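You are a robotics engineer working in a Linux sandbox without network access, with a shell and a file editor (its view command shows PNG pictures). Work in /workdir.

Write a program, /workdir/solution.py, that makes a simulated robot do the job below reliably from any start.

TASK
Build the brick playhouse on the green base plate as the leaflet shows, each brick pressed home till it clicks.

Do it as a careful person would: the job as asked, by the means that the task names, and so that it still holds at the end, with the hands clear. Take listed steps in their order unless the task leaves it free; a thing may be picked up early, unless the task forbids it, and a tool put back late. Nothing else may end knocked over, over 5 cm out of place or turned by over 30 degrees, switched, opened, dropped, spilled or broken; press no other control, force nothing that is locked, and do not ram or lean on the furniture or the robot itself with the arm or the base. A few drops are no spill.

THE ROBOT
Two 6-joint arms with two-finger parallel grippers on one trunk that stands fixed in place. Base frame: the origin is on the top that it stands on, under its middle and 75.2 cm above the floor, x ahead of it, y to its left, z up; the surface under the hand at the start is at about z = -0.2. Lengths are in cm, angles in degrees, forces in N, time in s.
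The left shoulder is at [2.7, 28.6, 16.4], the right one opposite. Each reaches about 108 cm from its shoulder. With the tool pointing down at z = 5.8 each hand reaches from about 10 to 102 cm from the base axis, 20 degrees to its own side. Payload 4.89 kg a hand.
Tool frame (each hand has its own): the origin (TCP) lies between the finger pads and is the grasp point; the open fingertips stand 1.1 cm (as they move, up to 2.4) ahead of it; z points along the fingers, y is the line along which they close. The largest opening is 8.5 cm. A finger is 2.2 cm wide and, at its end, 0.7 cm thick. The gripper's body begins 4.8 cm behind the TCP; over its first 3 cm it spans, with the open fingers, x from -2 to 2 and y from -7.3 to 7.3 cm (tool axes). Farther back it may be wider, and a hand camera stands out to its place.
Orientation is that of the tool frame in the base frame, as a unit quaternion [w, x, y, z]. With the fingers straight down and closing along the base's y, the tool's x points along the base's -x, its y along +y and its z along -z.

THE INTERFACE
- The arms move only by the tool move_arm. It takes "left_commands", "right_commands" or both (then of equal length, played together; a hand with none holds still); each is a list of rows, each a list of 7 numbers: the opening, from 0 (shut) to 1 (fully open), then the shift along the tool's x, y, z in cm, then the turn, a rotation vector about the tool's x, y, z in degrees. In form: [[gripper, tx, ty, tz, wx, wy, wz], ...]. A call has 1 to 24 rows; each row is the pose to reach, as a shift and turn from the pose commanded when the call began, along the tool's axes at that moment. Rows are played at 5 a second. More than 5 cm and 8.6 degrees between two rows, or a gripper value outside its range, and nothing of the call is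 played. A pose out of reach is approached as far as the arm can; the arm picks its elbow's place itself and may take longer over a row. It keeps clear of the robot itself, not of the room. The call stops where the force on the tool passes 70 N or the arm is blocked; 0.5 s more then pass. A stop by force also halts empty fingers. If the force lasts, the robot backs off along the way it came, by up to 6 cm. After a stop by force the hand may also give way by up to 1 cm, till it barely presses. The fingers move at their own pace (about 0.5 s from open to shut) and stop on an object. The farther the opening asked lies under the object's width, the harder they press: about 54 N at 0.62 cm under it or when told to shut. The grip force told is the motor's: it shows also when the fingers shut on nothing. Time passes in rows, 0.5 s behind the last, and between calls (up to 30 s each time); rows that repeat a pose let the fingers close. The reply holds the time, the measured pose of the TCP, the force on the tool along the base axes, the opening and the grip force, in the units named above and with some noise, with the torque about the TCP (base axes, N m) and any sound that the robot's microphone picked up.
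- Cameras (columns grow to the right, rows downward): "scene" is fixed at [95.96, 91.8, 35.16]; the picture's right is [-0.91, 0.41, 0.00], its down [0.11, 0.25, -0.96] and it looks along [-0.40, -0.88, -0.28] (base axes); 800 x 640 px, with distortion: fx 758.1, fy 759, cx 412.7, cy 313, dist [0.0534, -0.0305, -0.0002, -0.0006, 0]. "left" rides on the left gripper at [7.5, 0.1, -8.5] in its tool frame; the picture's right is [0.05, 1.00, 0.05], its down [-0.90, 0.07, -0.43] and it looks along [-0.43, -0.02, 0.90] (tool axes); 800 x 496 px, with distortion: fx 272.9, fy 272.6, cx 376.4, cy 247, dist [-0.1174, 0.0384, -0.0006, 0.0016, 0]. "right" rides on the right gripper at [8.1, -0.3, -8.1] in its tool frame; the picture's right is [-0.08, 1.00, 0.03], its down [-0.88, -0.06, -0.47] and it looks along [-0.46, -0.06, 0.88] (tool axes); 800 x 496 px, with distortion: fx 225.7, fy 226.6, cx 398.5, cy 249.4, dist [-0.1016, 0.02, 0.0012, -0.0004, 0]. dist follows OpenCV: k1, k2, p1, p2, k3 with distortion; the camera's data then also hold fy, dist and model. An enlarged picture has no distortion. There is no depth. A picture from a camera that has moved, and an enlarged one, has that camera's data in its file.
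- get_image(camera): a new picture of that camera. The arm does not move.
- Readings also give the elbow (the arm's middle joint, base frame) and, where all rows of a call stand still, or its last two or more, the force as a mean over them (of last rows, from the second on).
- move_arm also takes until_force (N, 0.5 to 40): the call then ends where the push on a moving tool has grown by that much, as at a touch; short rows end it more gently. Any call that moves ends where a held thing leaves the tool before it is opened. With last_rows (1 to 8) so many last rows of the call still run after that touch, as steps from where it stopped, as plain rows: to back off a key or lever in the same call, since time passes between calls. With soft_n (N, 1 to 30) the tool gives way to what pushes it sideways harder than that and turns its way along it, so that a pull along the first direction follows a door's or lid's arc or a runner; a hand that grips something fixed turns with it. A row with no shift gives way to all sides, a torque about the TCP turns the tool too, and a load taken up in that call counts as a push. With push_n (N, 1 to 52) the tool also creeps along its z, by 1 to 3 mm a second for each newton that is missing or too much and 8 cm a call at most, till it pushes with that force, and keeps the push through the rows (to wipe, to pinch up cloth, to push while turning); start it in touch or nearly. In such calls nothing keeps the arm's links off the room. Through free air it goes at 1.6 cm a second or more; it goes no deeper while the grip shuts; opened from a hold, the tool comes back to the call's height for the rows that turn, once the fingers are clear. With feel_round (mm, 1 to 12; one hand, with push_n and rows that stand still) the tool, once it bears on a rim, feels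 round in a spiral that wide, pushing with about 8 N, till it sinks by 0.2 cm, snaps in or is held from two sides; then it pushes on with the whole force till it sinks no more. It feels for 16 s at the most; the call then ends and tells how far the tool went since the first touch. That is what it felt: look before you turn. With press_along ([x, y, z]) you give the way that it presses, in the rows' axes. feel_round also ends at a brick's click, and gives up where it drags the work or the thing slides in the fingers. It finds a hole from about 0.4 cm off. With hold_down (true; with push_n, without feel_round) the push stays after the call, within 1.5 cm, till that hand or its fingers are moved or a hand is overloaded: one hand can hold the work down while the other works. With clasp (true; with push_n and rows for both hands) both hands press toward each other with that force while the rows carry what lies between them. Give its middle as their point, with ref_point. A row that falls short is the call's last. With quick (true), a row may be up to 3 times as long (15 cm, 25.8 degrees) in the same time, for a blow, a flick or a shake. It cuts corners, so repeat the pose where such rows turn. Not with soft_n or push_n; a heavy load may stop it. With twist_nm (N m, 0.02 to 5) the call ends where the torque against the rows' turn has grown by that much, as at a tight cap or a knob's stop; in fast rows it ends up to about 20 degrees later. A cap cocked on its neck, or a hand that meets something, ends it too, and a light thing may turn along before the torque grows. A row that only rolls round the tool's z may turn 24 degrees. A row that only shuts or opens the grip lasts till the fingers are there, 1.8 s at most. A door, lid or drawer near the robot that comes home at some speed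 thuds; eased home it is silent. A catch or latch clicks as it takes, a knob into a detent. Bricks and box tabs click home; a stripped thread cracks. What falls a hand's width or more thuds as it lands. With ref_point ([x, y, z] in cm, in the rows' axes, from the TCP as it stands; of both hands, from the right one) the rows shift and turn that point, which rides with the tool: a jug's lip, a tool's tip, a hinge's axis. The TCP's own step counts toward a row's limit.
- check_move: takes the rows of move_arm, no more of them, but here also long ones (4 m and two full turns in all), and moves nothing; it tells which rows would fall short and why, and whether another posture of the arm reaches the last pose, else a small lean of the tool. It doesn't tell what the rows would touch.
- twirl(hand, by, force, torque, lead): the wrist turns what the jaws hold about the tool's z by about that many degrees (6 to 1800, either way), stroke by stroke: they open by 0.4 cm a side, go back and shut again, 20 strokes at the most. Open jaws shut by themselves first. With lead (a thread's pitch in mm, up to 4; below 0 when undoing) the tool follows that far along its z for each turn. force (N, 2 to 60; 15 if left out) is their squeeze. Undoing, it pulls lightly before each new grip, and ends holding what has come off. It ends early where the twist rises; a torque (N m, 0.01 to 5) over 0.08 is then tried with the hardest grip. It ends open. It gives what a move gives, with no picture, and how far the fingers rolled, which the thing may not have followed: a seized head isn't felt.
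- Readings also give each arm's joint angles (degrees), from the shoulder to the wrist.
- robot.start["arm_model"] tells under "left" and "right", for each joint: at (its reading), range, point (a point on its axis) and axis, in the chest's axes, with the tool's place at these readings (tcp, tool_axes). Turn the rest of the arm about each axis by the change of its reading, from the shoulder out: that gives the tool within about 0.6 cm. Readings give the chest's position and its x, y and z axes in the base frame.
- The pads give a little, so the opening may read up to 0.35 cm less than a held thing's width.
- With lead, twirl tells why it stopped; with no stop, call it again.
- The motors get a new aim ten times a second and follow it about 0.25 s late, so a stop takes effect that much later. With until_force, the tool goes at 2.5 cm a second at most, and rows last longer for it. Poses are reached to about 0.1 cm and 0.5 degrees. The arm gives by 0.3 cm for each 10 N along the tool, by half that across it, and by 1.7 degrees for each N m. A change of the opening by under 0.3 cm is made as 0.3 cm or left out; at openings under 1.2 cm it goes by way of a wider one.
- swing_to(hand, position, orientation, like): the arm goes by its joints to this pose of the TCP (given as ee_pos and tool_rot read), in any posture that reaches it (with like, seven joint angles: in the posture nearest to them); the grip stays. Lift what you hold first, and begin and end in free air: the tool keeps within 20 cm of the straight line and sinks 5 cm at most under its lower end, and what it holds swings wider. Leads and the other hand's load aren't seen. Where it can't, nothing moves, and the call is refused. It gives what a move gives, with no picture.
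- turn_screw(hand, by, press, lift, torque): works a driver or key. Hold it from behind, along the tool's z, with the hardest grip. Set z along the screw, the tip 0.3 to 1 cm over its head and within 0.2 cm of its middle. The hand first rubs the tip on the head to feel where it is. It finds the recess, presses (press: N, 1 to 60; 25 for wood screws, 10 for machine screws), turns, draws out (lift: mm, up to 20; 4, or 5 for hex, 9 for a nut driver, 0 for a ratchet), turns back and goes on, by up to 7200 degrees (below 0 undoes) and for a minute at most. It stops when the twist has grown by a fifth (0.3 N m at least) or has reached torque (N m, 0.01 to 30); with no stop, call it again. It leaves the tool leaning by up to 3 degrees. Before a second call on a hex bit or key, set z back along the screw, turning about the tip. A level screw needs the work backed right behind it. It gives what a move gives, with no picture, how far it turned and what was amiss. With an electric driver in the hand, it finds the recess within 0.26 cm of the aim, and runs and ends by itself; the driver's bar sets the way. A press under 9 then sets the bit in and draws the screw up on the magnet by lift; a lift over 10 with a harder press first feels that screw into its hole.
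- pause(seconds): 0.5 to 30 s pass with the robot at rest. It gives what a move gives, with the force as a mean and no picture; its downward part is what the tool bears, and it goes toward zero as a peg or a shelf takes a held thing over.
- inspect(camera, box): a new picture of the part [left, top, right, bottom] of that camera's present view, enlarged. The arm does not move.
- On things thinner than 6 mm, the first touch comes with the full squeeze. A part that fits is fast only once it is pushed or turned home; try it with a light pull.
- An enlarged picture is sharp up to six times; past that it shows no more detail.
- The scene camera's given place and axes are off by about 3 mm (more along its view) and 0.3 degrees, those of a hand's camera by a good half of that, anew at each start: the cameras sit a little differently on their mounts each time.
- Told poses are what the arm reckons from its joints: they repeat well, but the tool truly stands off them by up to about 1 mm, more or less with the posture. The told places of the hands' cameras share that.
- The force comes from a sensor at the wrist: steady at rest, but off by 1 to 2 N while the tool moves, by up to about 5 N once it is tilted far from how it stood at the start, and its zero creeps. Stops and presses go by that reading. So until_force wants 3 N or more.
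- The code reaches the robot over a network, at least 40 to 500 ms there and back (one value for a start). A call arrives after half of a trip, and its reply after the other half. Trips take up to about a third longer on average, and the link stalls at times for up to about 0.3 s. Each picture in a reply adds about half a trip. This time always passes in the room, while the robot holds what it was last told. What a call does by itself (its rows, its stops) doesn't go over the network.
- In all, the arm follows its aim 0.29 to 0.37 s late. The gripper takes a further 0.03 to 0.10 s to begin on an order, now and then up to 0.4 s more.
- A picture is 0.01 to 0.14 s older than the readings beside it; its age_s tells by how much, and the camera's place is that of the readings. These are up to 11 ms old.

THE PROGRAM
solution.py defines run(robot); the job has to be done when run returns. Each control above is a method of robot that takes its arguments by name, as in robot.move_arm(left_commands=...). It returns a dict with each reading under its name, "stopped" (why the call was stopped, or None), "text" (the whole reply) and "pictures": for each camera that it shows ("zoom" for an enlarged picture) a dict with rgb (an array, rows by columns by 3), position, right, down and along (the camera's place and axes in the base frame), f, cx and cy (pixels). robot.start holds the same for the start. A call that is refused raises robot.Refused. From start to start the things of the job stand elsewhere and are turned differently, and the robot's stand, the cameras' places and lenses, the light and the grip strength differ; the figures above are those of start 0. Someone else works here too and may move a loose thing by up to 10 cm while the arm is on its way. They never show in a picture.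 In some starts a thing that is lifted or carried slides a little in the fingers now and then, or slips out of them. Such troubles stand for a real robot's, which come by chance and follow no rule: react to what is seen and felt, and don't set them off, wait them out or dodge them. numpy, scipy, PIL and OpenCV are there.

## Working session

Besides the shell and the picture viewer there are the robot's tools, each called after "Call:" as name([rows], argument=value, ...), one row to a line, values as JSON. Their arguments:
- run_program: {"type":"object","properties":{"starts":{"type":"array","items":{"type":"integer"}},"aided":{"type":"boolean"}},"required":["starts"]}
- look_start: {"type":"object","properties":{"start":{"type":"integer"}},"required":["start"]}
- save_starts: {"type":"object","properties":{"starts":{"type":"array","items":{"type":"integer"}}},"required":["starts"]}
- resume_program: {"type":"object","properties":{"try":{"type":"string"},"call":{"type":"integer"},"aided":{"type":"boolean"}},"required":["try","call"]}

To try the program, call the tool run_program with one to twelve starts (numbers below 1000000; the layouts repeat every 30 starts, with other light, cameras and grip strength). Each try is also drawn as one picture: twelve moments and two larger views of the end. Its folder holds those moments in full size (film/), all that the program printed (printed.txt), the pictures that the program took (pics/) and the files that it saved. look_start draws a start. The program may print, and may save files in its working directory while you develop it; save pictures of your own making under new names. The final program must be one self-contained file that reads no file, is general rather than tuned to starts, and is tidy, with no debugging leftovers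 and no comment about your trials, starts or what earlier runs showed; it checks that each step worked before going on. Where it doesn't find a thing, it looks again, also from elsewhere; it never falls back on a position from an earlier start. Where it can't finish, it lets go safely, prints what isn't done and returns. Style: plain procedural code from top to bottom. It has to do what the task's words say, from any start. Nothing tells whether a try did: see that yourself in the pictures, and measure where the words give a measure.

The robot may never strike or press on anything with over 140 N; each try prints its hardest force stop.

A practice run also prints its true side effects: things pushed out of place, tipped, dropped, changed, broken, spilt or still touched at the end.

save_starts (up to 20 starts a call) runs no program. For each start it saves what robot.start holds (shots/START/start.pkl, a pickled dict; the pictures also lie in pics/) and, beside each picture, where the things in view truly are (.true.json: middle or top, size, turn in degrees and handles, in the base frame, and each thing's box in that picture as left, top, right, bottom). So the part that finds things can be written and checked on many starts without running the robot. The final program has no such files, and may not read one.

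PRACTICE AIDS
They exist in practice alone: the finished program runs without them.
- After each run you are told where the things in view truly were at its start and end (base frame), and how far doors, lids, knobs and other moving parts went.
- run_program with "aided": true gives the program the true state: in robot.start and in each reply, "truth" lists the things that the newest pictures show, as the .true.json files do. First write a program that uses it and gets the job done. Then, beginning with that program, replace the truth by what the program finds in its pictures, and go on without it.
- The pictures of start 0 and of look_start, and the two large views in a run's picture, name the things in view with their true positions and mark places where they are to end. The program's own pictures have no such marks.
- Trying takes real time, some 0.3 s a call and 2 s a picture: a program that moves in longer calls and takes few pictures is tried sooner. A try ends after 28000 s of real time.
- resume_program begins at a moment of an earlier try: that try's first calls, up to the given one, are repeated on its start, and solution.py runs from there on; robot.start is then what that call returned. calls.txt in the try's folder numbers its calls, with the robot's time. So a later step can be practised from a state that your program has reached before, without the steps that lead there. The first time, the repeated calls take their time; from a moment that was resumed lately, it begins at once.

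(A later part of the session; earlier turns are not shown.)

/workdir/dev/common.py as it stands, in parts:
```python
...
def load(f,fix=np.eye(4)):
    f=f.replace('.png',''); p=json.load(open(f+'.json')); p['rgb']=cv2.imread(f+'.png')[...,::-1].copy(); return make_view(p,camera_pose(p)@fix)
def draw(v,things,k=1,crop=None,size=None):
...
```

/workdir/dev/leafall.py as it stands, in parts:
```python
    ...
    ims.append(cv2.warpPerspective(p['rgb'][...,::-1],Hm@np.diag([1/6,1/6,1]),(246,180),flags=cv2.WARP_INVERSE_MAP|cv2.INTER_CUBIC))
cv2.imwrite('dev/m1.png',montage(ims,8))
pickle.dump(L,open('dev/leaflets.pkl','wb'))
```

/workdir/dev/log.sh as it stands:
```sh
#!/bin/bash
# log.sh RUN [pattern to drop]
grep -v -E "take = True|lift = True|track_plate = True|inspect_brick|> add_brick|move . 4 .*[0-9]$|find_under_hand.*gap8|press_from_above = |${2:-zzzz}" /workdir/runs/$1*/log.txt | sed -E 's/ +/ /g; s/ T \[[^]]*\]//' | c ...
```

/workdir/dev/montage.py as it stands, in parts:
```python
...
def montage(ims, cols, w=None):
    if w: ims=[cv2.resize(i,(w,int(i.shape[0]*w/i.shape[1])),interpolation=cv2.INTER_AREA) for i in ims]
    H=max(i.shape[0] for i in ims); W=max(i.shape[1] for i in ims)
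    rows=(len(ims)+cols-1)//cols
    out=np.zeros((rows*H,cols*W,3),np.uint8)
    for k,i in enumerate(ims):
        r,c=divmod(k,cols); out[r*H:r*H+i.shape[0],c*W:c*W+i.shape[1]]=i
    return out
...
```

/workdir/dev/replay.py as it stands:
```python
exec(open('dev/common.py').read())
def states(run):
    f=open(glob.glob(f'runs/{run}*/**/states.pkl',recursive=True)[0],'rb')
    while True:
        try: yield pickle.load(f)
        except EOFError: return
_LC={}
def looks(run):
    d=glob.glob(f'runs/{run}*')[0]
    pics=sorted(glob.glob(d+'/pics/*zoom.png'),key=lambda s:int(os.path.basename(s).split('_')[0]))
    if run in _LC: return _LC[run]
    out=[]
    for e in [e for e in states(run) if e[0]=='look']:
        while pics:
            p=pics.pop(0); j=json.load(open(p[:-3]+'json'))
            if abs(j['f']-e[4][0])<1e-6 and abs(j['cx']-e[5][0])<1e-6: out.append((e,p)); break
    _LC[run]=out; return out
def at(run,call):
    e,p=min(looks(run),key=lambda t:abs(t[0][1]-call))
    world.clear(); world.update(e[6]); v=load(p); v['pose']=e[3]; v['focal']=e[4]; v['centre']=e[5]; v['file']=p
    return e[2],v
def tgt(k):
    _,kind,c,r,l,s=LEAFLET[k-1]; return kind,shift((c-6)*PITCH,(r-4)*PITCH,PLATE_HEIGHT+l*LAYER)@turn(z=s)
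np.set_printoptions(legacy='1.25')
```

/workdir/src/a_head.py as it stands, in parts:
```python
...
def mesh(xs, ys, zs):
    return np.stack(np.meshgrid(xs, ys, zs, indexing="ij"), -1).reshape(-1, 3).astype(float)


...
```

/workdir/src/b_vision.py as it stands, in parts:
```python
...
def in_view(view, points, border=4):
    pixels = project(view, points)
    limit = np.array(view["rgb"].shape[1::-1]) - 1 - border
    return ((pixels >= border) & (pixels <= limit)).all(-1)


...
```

```bash
cd /workdir && sed -n 72,84p runs/017_start9/log.txt | cut -c1-400; sed -n 117,140p runs/017_start9/log.txt | cut -c1-200; ls runs/017_start9 runs/017_start9/film; sed -n 112,122p runs/017_start9/calls.txt | cut -c1-250
```

```text
[108]  pick(right brown 2x4 [ 58.02 -29.17   0.41]y59.5t[ 0.  -0.5] q0.98 v28 tips[ 0.   -0.38  0.66]y-90.0t[ -0. -25.] w6.4 gap7.4 c-0.9)
[112]     move r 4 [ 58.12 -28.98   2.6 ]y-31.1t[  0.9 -23.8] F [-2.3, -0.4, -0.8] T [0.04, -0.34, 0.09] gap 7.36
[114]   lift = True   
[115]  take = True   
[115]  > lay_down (right, [51.    2.    1.16]y120.0t[83. -0.])
[116]   lift = True   
[117]     move r [53.22 -1.38  8.65]y21.3t[-10.5  46.1] F [1.7, 2.7, 2.5] T [-0.12, -0.07, 0.09] gap 6.36 the right upper arm leant on something, up to 48 N stopped in row 14 (right hand): the arm was blocked (upper arm on something outside); the commanded pose is now the measured one
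[118]     move r [53.21 -1.38  8.64]y21.3t[-10.5  46.2] F [1.9, 2.9, 2.4] T [-0.16, -0.04, 0.09] gap 6.96
[119]     move r [54.22 -0.39 11.93]y21.2t[-10.4  45.6] F [2.1, 3.1, 2.3] T [-0.19, 0.0, 0.09] gap 6.96 the right upper arm leant on something, up to 65 N stopped in row 3 (right hand): the arm was blocked (upper arm on something outside); the commanded pose is now the measured one
[119]  lay_down = None   
[120]    move r [53.98  1.97 20.07]y-0.1t[-0.   0.1] F [-0.4, 0.2, -0.6] T [-0.02, -0.06, 0.0] gap 8.52 the right upper arm leant on something, up to 5 N
[123]  LAID brown 2x4 [51.    2.    1.16]y120.0t[83. -0.] [[-0.5000000000000001, -0.10488565051870376, 0.8596505105653508, 51.0], [0.8660254037844385, -0.06055575856110303, 0.4963194536839046, 2.0], [3.3264181507573793e-16, 0.9926389073678089, 0.12111151712220553, 1.158369473641139], [0.0, 0.0, 0.0, 1.0]]
[123]  tumble light blue 2x6 (1, 0, 0) 2
[245]  survey = None   
[245]  missing {'blue 2x2', 'yellow 2x4', 'brown 2x4', 'roof slope', 'grey 2x2'}
[245]     yellow 2x6 [ 40.25 -30.22   0.34]y50.9t[ 0.1 -0.1] q1.00 v110
[245]     light blue 2x6 [ 45.71 -49.     0.4 ]y157.0t[-0.4 -0.3] q0.98 v78
[245]     brown 2x4 [ 55.06 -46.33   0.38]y-30.5t[-0.4  0.6] q0.99 v27
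[245]     yellow 2x4 [ 53.17 -32.98   0.32]y23.1t[ 0.2 -0.8] q0.99 v110
[245]     yellow 2x4 [50.3  30.57  0.38]y-97.3t[0.3 0.5] q0.99 v126
[245]     brown 2x4 [ 35.71 -49.76   0.37]y-110.8t[-0.3  0.3] q0.97 v27
[245]     yellow 2x4 [39.42 23.48  0.35]y134.0t[-0.3  0.4] q0.94 v111
[245]     yellow 2x2 [69.08  9.55  0.27]y171.9t[-0.2  1. ] q0.96 v120
[245]     yellow 2x2 [ 41.86 -36.8    0.32]y173.5t[0.7 0.4] q0.95 v119
[245]     blue 2x2 [ 52.44 -53.57   0.33]y-137.5t[-0.2 -0.4] q0.94 v121
[245]     roof slope [ 69.49 -28.12  -0.53]y38.5t[ 0.1 -0.1] q0.96 v4
[245]     roof slope [59.62 34.56  0.31]y-101.7t[ 1.3 -5.7] q0.95 v6
[245]     roof slope [59.99 45.05  1.99]y-0.3t[ -0.1 -89.9] q0.94 v6
[245]     window [65.18 16.1   0.3 ]y-22.0t[ 0.4 -0.4] q0.97 v20
[245]  > put_stand_back ()
[249]     move r 25 [ 28.08 -25.15   6.68]y102.7t[24.9  0.4] F [1.9, 1.6, 1.6] T [-0.17, 0.12, 0.06] gap 0.0
[250]     move r 25 [ 27.68 -25.22   6.7 ]y102.8t[24.9 -0.2] F [2.4, 1.7, 2.0] T [-0.21, 0.12, 0.07] gap 0.0
[253]   watch_stand True [27.4 -9.6  0. ]y3.9t[0. 0.]
[253]  put_stand_back = True   
runs/017_start9:
calls.txt
film
film.png
log.txt
pics
printed.txt
solution.py
states.pkl

runs/017_start9/film:
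00_0s.png
01_22s.png
02_60s.png
03_89s.png
04_118s.png
05_153s.png
06_205s.png
07_250s.png
08_302s.png
09_350s.png
10_448s.png
11_467s.png
112 220.2 s move_arm
113 222.2 s move_arm
114 223.7 s move_arm
115 223.8 s get_image
116 225.7 s move_arm
117 229.8 s move_arm
118 231.0 s move_arm
119 233.3 s move_arm
120 235.6 s move_arm
121 235.8 s inspect
122 239.1 s move_arm
```

```bash
cd /workdir && ls runs/017_start9/*.png runs/017_start9/*.jpg 2>/dev/null; cat dev/t10.py; python3 - <<'E'
import pickle
s=pickle.load(open('shots/9/start.pkl','rb'))
print(s['arm_model'])
E
```

```text
runs/017_start9/film.png
exec(open('dev/replay.py').read())
from stand import stand
import re
for h,sg in HANDS.items(): world[h]={'foot':np.array([6,42.*sg])}
def board(v): return carry(shift(v[0],v[1])@turn(z=v[2])@turn(y=-30),mesh([0],np.linspace(-21,21,43),np.linspace(0,30.8,16)))
def upper(h,pose):
    w=shift(*carry(pose,[0,0,24.2])); hd=arm_heading(h,w); F=shift(*world[h]['foot'],16.4)@turn(z=hd)
    a=(inverse(F)@pose)[:3,2]; b=unit(np.array([a[2],0,-a[0]])); p=carry(inverse(F),w[:3,3])-10*b; d=np.hypot(p[0],p[2])
    el=np.arctan2(p[2],p[0])+np.arccos(np.clip((42.5**2+d*d-39.2**2)/(2*42.5*d),-1,1))
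    return carry(F,np.linspace(0,25,11)[:,None]*[np.cos(el),0,np.sin(el)]+[0,-13.8*HANDS[h],0])
def clear(h,pose,B): return (length(upper(h,pose)[:,None]-B).min(1)-np.r_[6,[5]*10]).min()
if __name__=='__main__':
  for d in sorted(glob.glob('runs/01[46]*')):
    fs=sorted(glob.glob(d+'/pics/*scene.png'),key=lambda s:int(os.path.basename(s).split('_')[0])); a,b=stand(fs[0]),stand(fs[-1])
    P=[(h,e[-1][h]['aim']) for e in states(d[5:]) for h in HANDS]+[({'l':'left','r':'right'}[m[0]],shift(*map(float,m[1].split()))) for m in re.findall(r'move (.) \d \[([^\]]*)\]',open(d+'/log.txt').read())]
    print(d[5:],*[f"{h}: start {min(clear(h,p,board(a)) for g,p in P if g==h):.1f} end {min((round(clear(h,p,board(b)),1),p[:3,3].round().tolist()) for g,p in P if g==h)}".replace('np.float64','') for h in HANDS])
  S={s:stand(f'shots/{s}/pics/000_scene.png') for s in range(40)}; pickle.dump(S,open('dev/stands.pkl','wb'))
  print([ (S[s+30]-S[s]).round(1).tolist() for s in range(10)])
  for s in range(30):
    B=board(S[s]); c=sorted((round(clear('left' if t['centre'][1]>0 else 'right',shift(*t['centre'][:2],3.7),B),1),t['centre'][:2]) for t in truth(s))
    print(s,S[s].round(),'worst',float(c[0][0]),c[0][1],'n',sum(x[0]<0 for x in c),end=' | ' if s%2==0 else '\n')
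{'left': {'at': [-5.69, 2.66, 0.0, 102.44, 105.11, 89.99, -5.67], 'range': [[-170.0, 170.0], [-95.0, 112.0], [0.0, 0.0], [2.0, 164.0], [-66.0, 273.0], [-170.0, 170.0], [-175.0, 175.0]], 'point': [[6.0, 42.0, 0.0], [7.37, 28.27, 0.0], [7.37, 28.27, 0.0], [8.03, 41.5, 42.46], [45.69, 45.25, 32.25], [46.95, 32.62, 32.25], [56.9, 33.61, 22.25]], 'axis': [[0.0, 0.0, -1.0], [-0.0992, 0.9951, 0.0], [0.0, 0.0, 0.0], [-0.0992, 0.9951, 0.0], [0.0992, -0.9951, 0.0], [0.9951, 0.0992, 0.0002], [-0.0003, 0.0001, 1.0]], 'slides': [False, False, False, False, False, False, False], 'tcp': [56.91, 33.61, 8.05], 'tool_axes': [[-1.0, -0.0004, -0.0003], [-0.0004, 1.0, -0.0001], [0.0003, -0.0001, -1.0]]}, 'right': {'at': [20.7, 12.1, 0.0, 84.22, 96.3, 89.96, 20.67], 'range': [[-170.0, 170.0], [-95.0, 112.0], [0.0, 0.0], [2.0, 164.0], [-66.0, 273.0], [-170.0, 170.0], [-175.0, 175.0]], 'point': [[6.0, -42.0, 0.0], [1.12, -29.09, 0.0], [1.12, -29.09, 0.0], [14.08, -38.2, 41.56], [50.53, -24.42, 37.25], [46.04, -12.54, 37.25], [55.39, -9.0, 27.24]], 'axis': [[0.0, 0.0, 1.0], [-0.3535, 0.9354, 0.0], [0.0, 0.0, 0.0], [-0.3535, 0.9354, 0.0], [0.3535, -0.9354, 0.0], [-0.9354, -0.3535, 0.0003], [-0.0006, 0.0006, -1.0]], 'slides': [False, False, False, False, False, False, False], 'tcp': [55.38, -9.0, 13.04], 'tool_axes': [[-1.0, -0.0006, 0.0006], [-0.0006, 1.0, 0.0006], [-0.0006, 0.0006, -1.0]]}}
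```

View /workdir/runs/017_start9/film.png

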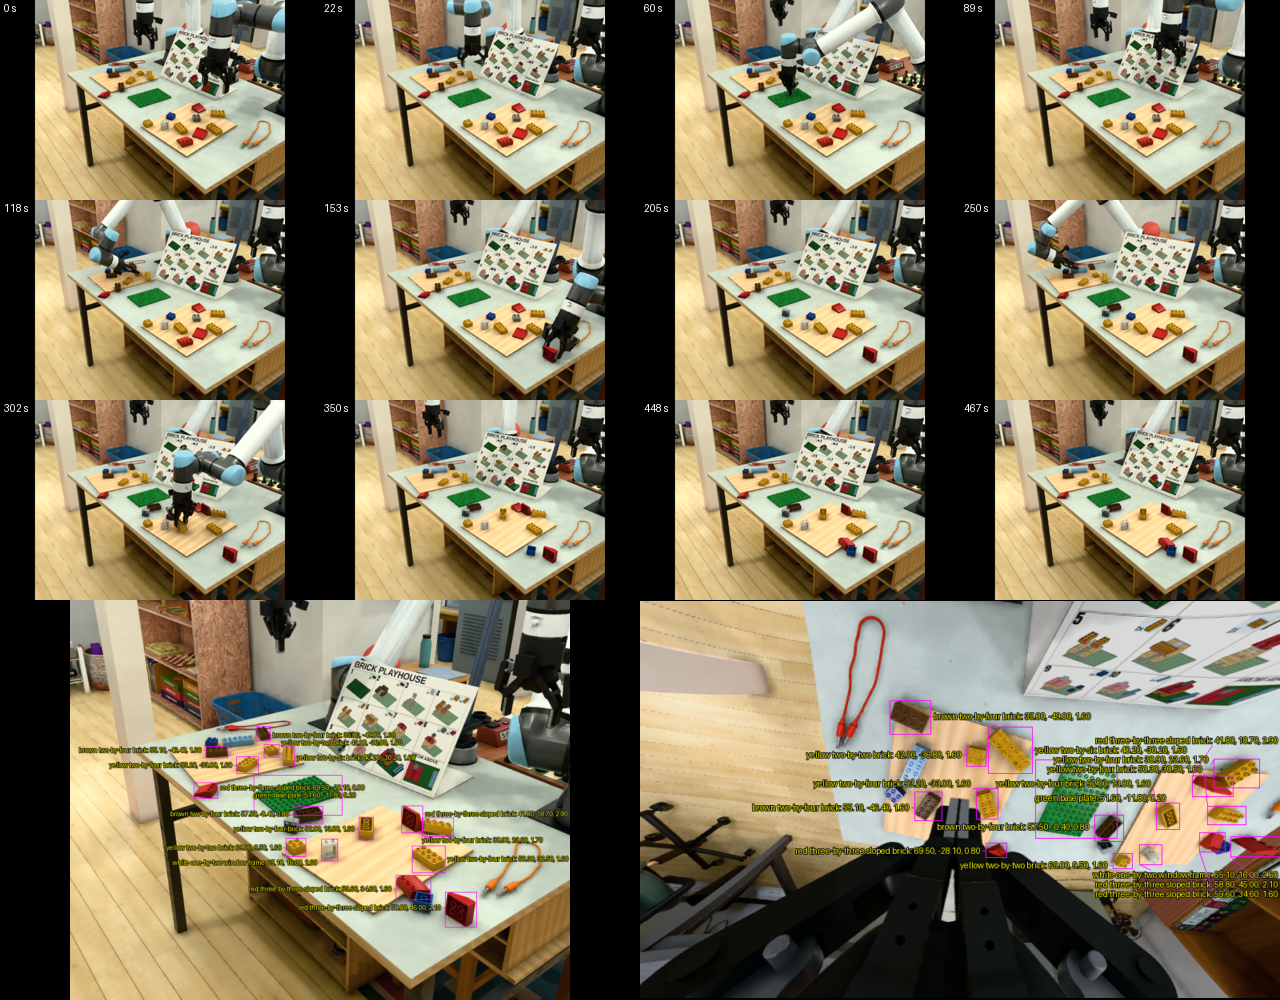

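```bash
cd /workdir && for d in runs/01[3-6]*; do echo $d bricks $(grep -c "=== brick" $d/log.txt) takes $(grep -c "take = True" $d/log.txt) slips $(grep -c "left the tool" $d/log.txt) leant $(grep -c "leant" $d/log.txt); done; grep -h -B4 -A8 "left the tool" runs/01[3-6]*/log.txt | cut -c1-220 | head -90
```

```text
runs/013_start1 bricks 1 takes 0 slips 0 leant 0
runs/014_start1 bricks 12 takes 0 slips 0 leant 2
runs/014_start2 bricks 9 takes 0 slips 0 leant 0
runs/014_start4 bricks 1 takes 0 slips 1 leant 0
runs/015_start34 bricks 9 takes 8 slips 0 leant 0
runs/015_start5 bricks 8 takes 7 slips 0 leant 0
runs/015_start7 bricks 14 takes 14 slips 0 leant 0
runs/015_start8 bricks 12 takes 16 slips 1 leant 0
runs/016_start10 bricks 3 takes 2 slips 0 leant 0
runs/016_start34 bricks 19 takes 21 slips 0 leant 0
runs/016_start5 bricks 19 takes 19 slips 0 leant 0
runs/016_start7 bricks 15 takes 14 slips 0 leant 0
runs/016_start8 bricks 19 takes 19 slips 0 leant 0
runs/016_start9 bricks 19 takes 19 slips 0 leant 7
[50]   choose_pick = pick(right brown 2x4 [ 45.07 -28.93   0.6 ]y-83.6t[-0.3  0.7] q0.90 tips[-0.    0.    0.92]y180.0t[0. 0.] w3.2 gap4.2 c-0.6)   
[53]   choose_pick = pick(right brown 2x4 [ 45.11 -29.03   0.57]y96.1t[0.5 0.6] q0.98 tips[-0.    0.    0.92]y180.0t[0. 0.] w3.2 gap4.2 c-0.6)   
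[58]      move r 4 [ 45.2  -28.97   3.79]y-84.0t[-0.3 -0.2] F [-0.4, 0.4, 0.1] T [-0.05, -0.05, 0.02] gap 4.22
[60]   take = [-0.   -0.   -3.28]y-180.0t[0. 0.]   
[61]     move r [ 63.61 -18.67   9.98]y4.6t[-0.1  0.1] F [-0.1, 0.1, 0.0] T [-0.01, -0.01, 0.01] gap 0.0 stopped in row 14 (right hand): the held thing left the tool; the commanded pose is now the measured one
[61]  add_brick = False   
--
[413]   find_under_hand =    q0.99 gap4.76[ 0.62  0.02 -3.19]y90.1t[0.1 0. ]
[413]   track_plate = True [49.73  3.02 -0.95]y92.4t[0.1 0.1]  
[413]   seat_error = (0.067, 1.949, 1.963)   
[413]   > lay_down (right, [ 52.59 -27.4   -0.16]y33.5t[-0.1  0. ])
[414]      move r [ 52.9  -26.97   9.5 ]y-56.1t[ 3.1 -1.2] F [-0.2, 0.4, 3.6] T [0.27, -0.25, 0.05] gap 6.32 heard: click stopped in row 12 (right hand): the held thing left the tool; the commanded pose is now the measur
[415]      move r 4 [ 52.99 -26.99  10.26]y-56.1t[ 3.7 -1.1] F [0.0, 1.6, 2.6] T [0.09, -0.28, 0.1] gap 5.39 stopped in row 1 (
[417]    > find_again (right, roof slope, [ 52.99 -26.99  10.26])
[425]    find_again = None   
[425]   lay_down = None   
[425]   choose_pick = pick(right roof slope [ 61.92 -29.15   0.46]y7.9t[-0.2  2.7] q0.82 tips[0.   0.6  0.92]y-90.0t[0. 0.] w4.8 gap5.8 c-0.2)   
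[427]   choose_pick = pick(right roof slope [ 62.25 -28.94  -0.17]y6.6t[-0.5 -0.3] q0.87 tips[0.   0.6  0.92]y-90.0t[0. 0.] w4.8 gap5.8 c-0.2)   
[428]      move r [ 62.13 -28.89   8.8 ]y-83.0t[-0.8 -0.6] F [0.5, -0.2, 3.7] T [0.03, 0.2, -0.03] gap 8.55 stops so far: 1, the hardest at 86 N stopped in row 3 (right hand): the force on the tool passed its limit at 86
[430]      move r [ 62.17 -28.6    7.73]y-83.3t[-4.7  0.6] F [1.6, -0.2, 3.7] T [0.05, 0.17, -0.04] gap 8.32 heard: pop stops so far: 2, the hardest at 86 N stopped in row 5 (right hand): the force on the tool passed its
```

```bash
cd /workdir && cat dev/montage.py && cat > dev/t11.py <<'E'
exec(open('dev/replay.py').read())
ims=[]
for run,calls in (('017_start8',[92,114,133,152,174,205,228]),('017_start9',[84,103,123,147,164,181,206])):
    for c in calls:
        h,v=at(run,c); im=cv2.resize(v['rgb'][...,::-1],(380,330)); cv2.putText(im,f'{run} {c}',(5,15),0,.5,(255,0,255)); ims.append(im); print(run,c,v['rgb'].shape,v['file'])
while len(ims)%4: ims.append(0*ims[0])
cv2.imwrite('dev/m1.png',np.vstack([np.hstack(ims[i:i+4]) for i in range(0,len(ims),4)]))
E
python3 dev/t11.py | head -3
```

```text
import sys, cv2, numpy as np
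def montage(ims, cols, w=None):
    if w: ims=[cv2.resize(i,(w,int(i.shape[0]*w/i.shape[1])),interpolation=cv2.INTER_AREA) for i in ims]
    H=max(i.shape[0] for i in ims); W=max(i.shape[1] for i in ims)
    rows=(len(ims)+cols-1)//cols
    out=np.zeros((rows*H,cols*W,3),np.uint8)
    for k,i in enumerate(ims):
        r,c=divmod(k,cols); out[r*H:r*H+i.shape[0],c*W:c*W+i.shape[1]]=i
    return out
if __name__=='__main__':
    out,cols,w=sys.argv[1],int(sys.argv[2]),int(sys.argv[3])
    ims=[]
    for f in sys.argv[4:]:
        i=cv2.imread(f); cv2.putText(i,f[-36:],(5,20),0,0.7,(0,0,255),2); ims.append(i)
    cv2.imwrite(out,montage(ims,cols,w))
017_start8 92 (499, 800, 3) runs/017_start8/pics/116_zoom.png
017_start8 114 (499, 800, 3) runs/017_start8/pics/141_zoom.png
017_start8 133 (499, 800, 3) runs/017_start8/pics/163_zoom.png
```

View /workdir/dev/m1.png

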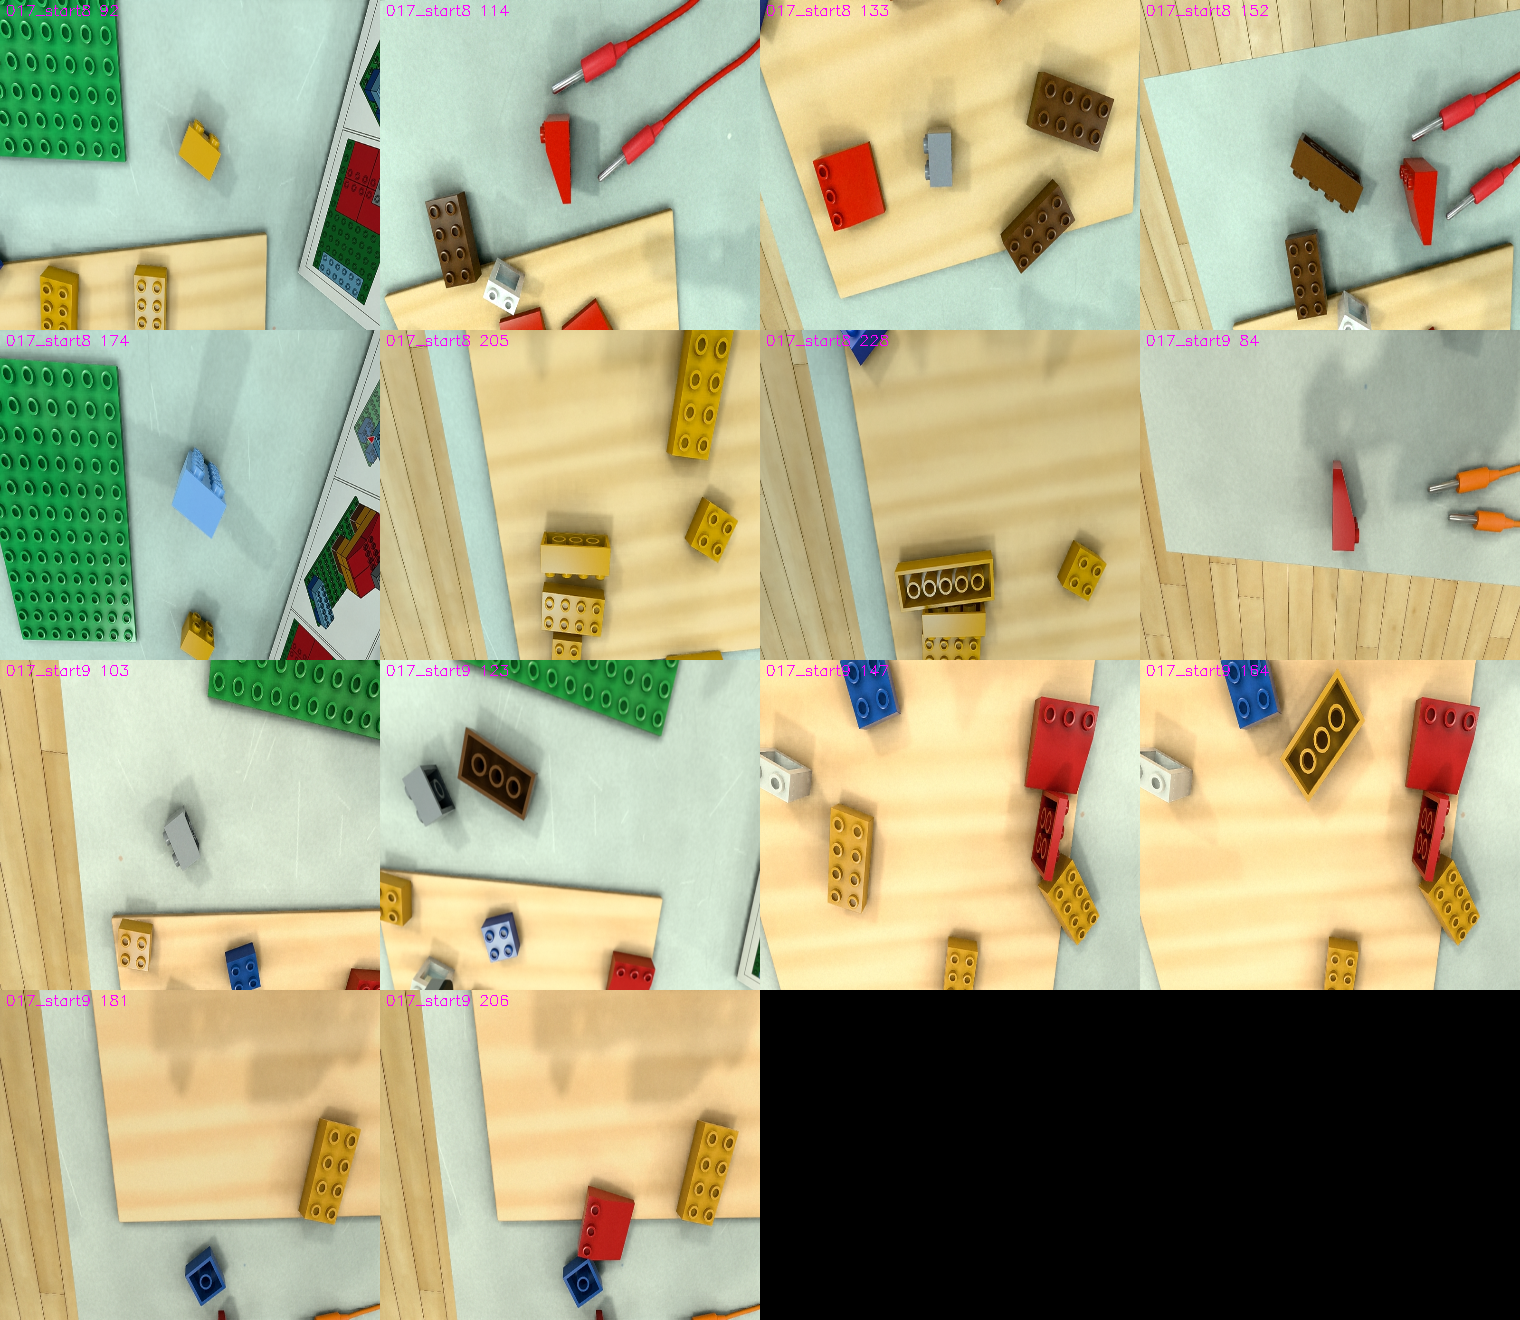

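```bash
cd /workdir; dev/log.sh 016_start10 "move|find_under|seat_err" | head -90 | cut -c1-120
```

```text
[5] find_plate = True 
[14] calibrate = True [46.21 1.48 -0.33]y34.5t[0. 0.] [ 0.13 -0.26 -0.04]y-0.1t[-0.3 -0. ] 
[24] calibrate = True [48.23 -3.82 -0.22]y-145.5t[0. 0.] [-0.2 0.12 0.05]y-0.0t[-0. -0.] 
[61] survey = None 
[61] missing {'brown 2x4'}
[61] light blue 2x6 [37.25 41.96 0.46]y96.0t[-0. -0.1] q0.99 v108
[61] yellow 2x6 [47.56 25.83 0.47]y90.5t[-0.3 -0. ] q0.96 v140
[61] yellow 2x4 [50.84 41.59 0.4 ]y45.7t[-0.1 0.5] q0.99 v132
[61] yellow 2x4 [54.22 36.05 0.39]y92.5t[0.4 0.6] q0.99 v132
[61] yellow 2x4 [ 44.3 -26.5 0.49]y33.4t[-0.1 -0.1] q0.98 v139
[61] yellow 2x4 [ 47.42 -34.85 0.48]y58.9t[ 0.2 -0.6] q0.98 v137
[61] brown 2x4 [41.6 31. 0.55]y-87.3t[-0.4 -0. ] q0.97 v37
[61] brown 2x4 [40.33 17.32 0.32]y79.1t[ 3.3 -10.1] q0.94 v41
[61] yellow 2x2 [ 39.55 -22.28 0.45]y-139.6t[ 0.1 -0.4] q1.00 v139
[61] blue 2x2 [66.47 24.89 0.41]y-25.0t[ 0.5 -0.3] q0.99 v166
[61] blue 2x2 [59.54 42.39 0.46]y-8.7t[-1.1 -0.3] q0.99 v153
[61] grey 2x2 [ 68.53 -14.17 0.16]y-173.7t[-0.6 -0.4] q0.98 v24
[61] yellow 2x2 [59.21 36.81 0.26]y-142.8t[ 0. -1.] q0.96 v143
[61] roof slope [ 66.54 -40.3 0.51]y-43.3t[-0.6 -0. ] q1.00 v26
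[61] roof slope [ 58.74 -29.51 0.55]y53.2t[-0.5 0.5] q0.98 v24
[61] roof slope [ 60.68 -18.53 0.59]y96.9t[-0.2 0. ] q0.91 v25
[61] roof slope [ 49.23 -43.24 0.62]y15.0t[-0.1 0.1] q0.91 v24
[61] yellow 2x2 [ 73.12 -43.82 0.26]y-34.3t[4.9 6.6] q0.86 v29
[61] window [ 54.05 -21.45 0.44]y28.6t[ 0.1 -0.3] q0.96 v17
[61] === brick 1 t 110.8 real 127
[61] choose_pick = pick(left brown 2x4 [41.6 31. 0.55]y-87.3t[-0.4 -0. ] q0.97 v37 tips[-0. 0. 0.92]y180.0t[0. 0.] w3.2 
[63] choose_pick = pick(left brown 2x4 [41.63 30.96 0.57]y92.7t[0. 0.5] q0.95 v37 tips[-0. 0. 0.92]y180.0t[0. 0.] w3.2 g
[80] press = True 
[84] add_brick = True 
[84] === brick 2 t 153.1 real 178
[84] choose_pick = pick(left brown 2x4 [40.33 17.32 0.32]y79.1t[ 3.3 -10.1] q0.94 v41 tips[-0. 0. 0.92]y0.0t[0. 0.] w3.2
[86] choose_pick = pick(left brown 2x4 [40.33 17.3 0.33]y79.0t[ 3.1 -9.9] q1.00 v41 tips[-0. 0. 0.92]y0.0t[0. 0.] w3.2 g
[101] press = True 
[105] add_brick = True 
[105] === brick 3 t 189.2 real 226
[105] choose_pick = None 
[142] survey = None 
[142] missing {'brown 2x4'}
[142] light blue 2x6 [37.21 41.99 0.46]y96.0t[0.3 0.1] q1.00 v108
[142] yellow 2x6 [47.55 25.86 0.41]y90.5t[ 0.4 -0.4] q0.97 v140
[142] yellow 2x4 [50.85 41.63 0.39]y-134.3t[-0. -0.2] q0.99 v148
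[142] yellow 2x4 [54.28 36.03 0.28]y92.3t[-0.4 1.5] q0.98 v148
[142] yellow 2x4 [ 44.32 -26.5 0.51]y33.5t[-0.2 -0.3] q0.96 v148
[142] yellow 2x4 [ 47.43 -34.9 0.57]y-121.3t[ 0.3 -0.4] q0.95 v146
[142] yellow 2x2 [ 39.62 -22.3 0.44]y-139.8t[0.8 0.3] q0.99 v152
[142] grey 2x2 [ 68.49 -14.17 0.17]y-173.7t[ 0.3 -0.3] q0.98 v24
[142] yellow 2x2 [59.25 36.84 0.27]y37.1t[-0.1 0.4] q0.98 v152
[142] blue 2x2 [59.59 42.43 0.59]y-8.7t[-0. -0.9] q0.95 v153
[142] blue 2x2 [66.46 24.85 0.54]y-25.0t[0.3 0.2] q0.95 v166
[142] roof slope [ 58.76 -29.56 0.6 ]y52.9t[0. 0.1] q0.98 v24
[142] roof slope [ 60.59 -18.48 0.3 ]y96.8t[ 0. -0.] q0.96 v25
[142] roof slope [ 66.49 -40.23 0.6 ]y-43.1t[-0.1 0.8] q0.95 v26
[142] roof slope [ 49.25 -43.22 0.56]y14.9t[-0.4 0.1] q0.95 v24
[142] window [ 54.03 -21.53 0.37]y28.5t[-0.5 0. ] q0.98 v17
[142] grey 2x2 [ 73.12 -43.81 0.21]y145.6t[-4.5 -6.6] q0.81 v29
[142] choose_pick = None 
[176] survey = None 
[176] missing {'brown 2x4'}
[176] yellow 2x6 [47.57 25.81 0.47]y-89.6t[-0.4 -0.3] q0.96 v148
[176] light blue 2x6 [37.2 42.07 0.41]y96.1t[ 0. -0.3] q0.95 v108
[176] yellow 2x4 [50.85 41.63 0.39]y-134.3t[-0. -0.2] q0.99 v148
[176] yellow 2x4 [ 44.34 -26.48 0.48]y-146.6t[0.2 0.4] q0.98 v148
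[176] yellow 2x4 [ 47.42 -34.9 0.55]y58.9t[-0.4 0. ] q0.96 v146
[176] yellow 2x4 [54.26 36.14 0.42]y-87.6t[-0.2 -0.1] q0.95 v148
[176] yellow 2x2 [ 39.63 -22.26 0.4 ]y-139.7t[0.7 0.3] q0.98 v152
[176] yellow 2x2 [59.25 36.66 0.37]y37.0t[-0.2 0.3] q0.98 v152
[176] grey 2x2 [ 68.5 -14.13 0.28]y6.2t[-0.8 -0. ] q0.98 v24
[176] blue 2x2 [66.48 24.89 0.47]y-24.9t[0.8 0.3] q0.96 v166
[176] roof slope [ 66.51 -40.26 0.53]y-43.3t[-0.4 0.1] q0.99 v28
[176] roof slope [ 60.65 -18.56 0.68]y96.9t[-0. 0.4] q0.98 v25
[176] blue 2x2 [59.57 42.63 0.1 ]y-8.6t[-1. 0.6] q0.91 v153
[176] roof slope [ 49.2 -43.25 0.76]y15.1t[0.4 0.5] q0.95 v25
[176] window [ 54.01 -21.4 0.44]y-151.2t[-0.7 0.3] q0.99 v17
[176] roof slope [ 58.73 -29.54 0.62]y52.9t[ 0.1 -0. ] q0.92 v24
[176] grey 2x2 [ 73.24 -43.95 -0.11]y145.8t[-4.7 -5.7] q0.78 v29
[176] choose_pick = None 
[176] add_brick = False 
```

```bash
cd /workdir && cat > dev/t11.py <<'E'
exec(open('dev/replay.py').read())
ims=[];run='016_start10'; P=np.array([73.1,-43.8,1.5])
for e,p in looks(run):
    h,v=at(run,e[1])
    if in_view(v,P,40) and len(ims)<12:
        im=draw(v,[],crop=P+mesh([-5,5],[-5,5],[0]),size=300); cv2.putText(im,f'{e[1]}',(5,15),0,.5,(255,0,255)); ims.append(im)
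cv2.imwrite('dev/m1.png',montage(ims,4))
E
python3 dev/t11.py
```

```text
(no output)
```

View /workdir/dev/m1.png

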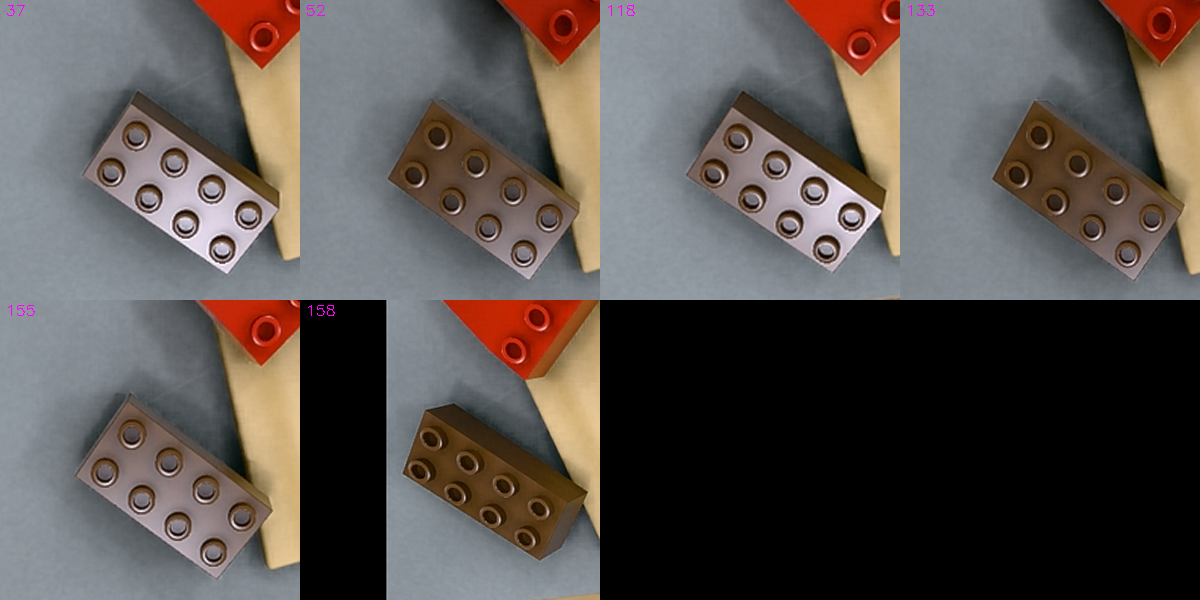

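```bash
cd /workdir && ls shots | wc -l; python3 - <<'E'
import json,glob,collections
S=collections.defaultdict(list)
for d in sorted(glob.glob('shots/*'),key=lambda s:int(s[6:])):
    T={}
    for c in ['scene','left','right']:
        for t in json.load(open(f'{d}/pics/000_{c}.true.json'))['things']: T[(t['name'],tuple(t['centre']))]=t
    pl=[t for t in T.values() if 'plate' in t['name']]
    z=pl[0]['centre'][2] if pl else 0
    for t in T.values(): S[t['name']].append((round(t['centre'][2]-z,1),d[6:],t.get('size')))
print(t)
for k,v in S.items():
    v.sort(); print(k,len(v),v[:3],v[-3:])
E
```

```text
40
{'name': 'red three-by-three sloped brick', 'centre': [57.2, 28.9, 1.6], 'size': [4.8, 4.8, 2.3], 'yaw': 19.0, 'tilt': 0, 'foot_top_z': [0.5, 2.8], 'box': [630, 202, 676, 237]}
green base plate 40 [(0.0, '0', [19.2, 12.8, 1.1]), (0.0, '1', [19.2, 12.8, 1.1]), (0.0, '10', [19.2, 12.8, 1.1])] [(0.0, '7', [19.2, 12.8, 1.1]), (0.0, '8', [19.2, 12.8, 1.1]), (0.0, '9', [19.2, 12.8, 1.1])]
brown two-by-four brick 120 [(1.1, '10', [6.4, 3.2, 2.3]), (1.1, '19', [6.4, 3.2, 2.3]), (1.1, '38', [6.4, 3.2, 2.3])] [(1.5, '7', [6.4, 3.2, 2.3]), (1.5, '8', [6.4, 3.2, 2.3]), (1.5, '8', [6.4, 3.2, 2.3])]
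white one-by-two window frame 40 [(1.6, '2', [3.2, 1.6, 4.3]), (1.6, '23', [3.2, 1.6, 4.3]), (1.6, '24', [3.2, 1.6, 4.3])] [(2.4, '7', [3.2, 1.6, 4.3]), (2.4, '8', [3.2, 1.6, 4.3]), (2.4, '9', [3.2, 1.6, 4.3])]
yellow two-by-four brick 160 [(1.1, '19', [6.4, 3.2, 2.3]), (1.1, '19', [6.4, 3.2, 2.3]), (1.1, '38', [6.4, 3.2, 2.3])] [(1.5, '8', [6.4, 3.2, 2.3]), (1.5, '8', [6.4, 3.2, 2.3]), (1.5, '8', [6.4, 3.2, 2.3])]
yellow two-by-two brick 80 [(0.6, '35', [3.2, 3.2, 2.3]), (0.6, '5', [3.2, 3.2, 2.3]), (0.7, '15', [3.2, 3.2, 2.3])] [(1.5, '7', [3.2, 3.2, 2.3]), (1.5, '8', [3.2, 3.2, 2.3]), (1.5, '8', [3.2, 3.2, 2.3])]
yellow two-by-six brick 40 [(1.2, '24', [9.6, 3.2, 2.3]), (1.2, '3', [9.6, 3.2, 2.3]), (1.2, '33', [9.6, 3.2, 2.3])] [(1.5, '6', [9.6, 3.2, 2.3]), (1.5, '7', [9.6, 3.2, 2.3]), (1.5, '8', [9.6, 3.2, 2.3])]
red three-by-three sloped brick 160 [(0.6, '0', [4.8, 4.8, 2.3]), (0.6, '14', [4.8, 4.8, 2.3]), (0.6, '20', [4.8, 4.8, 2.3])] [(1.5, '8', [4.8, 4.8, 2.3]), (1.5, '8', [4.8, 4.8, 2.3]), (1.5, '8', [4.8, 4.8, 2.3])]
```

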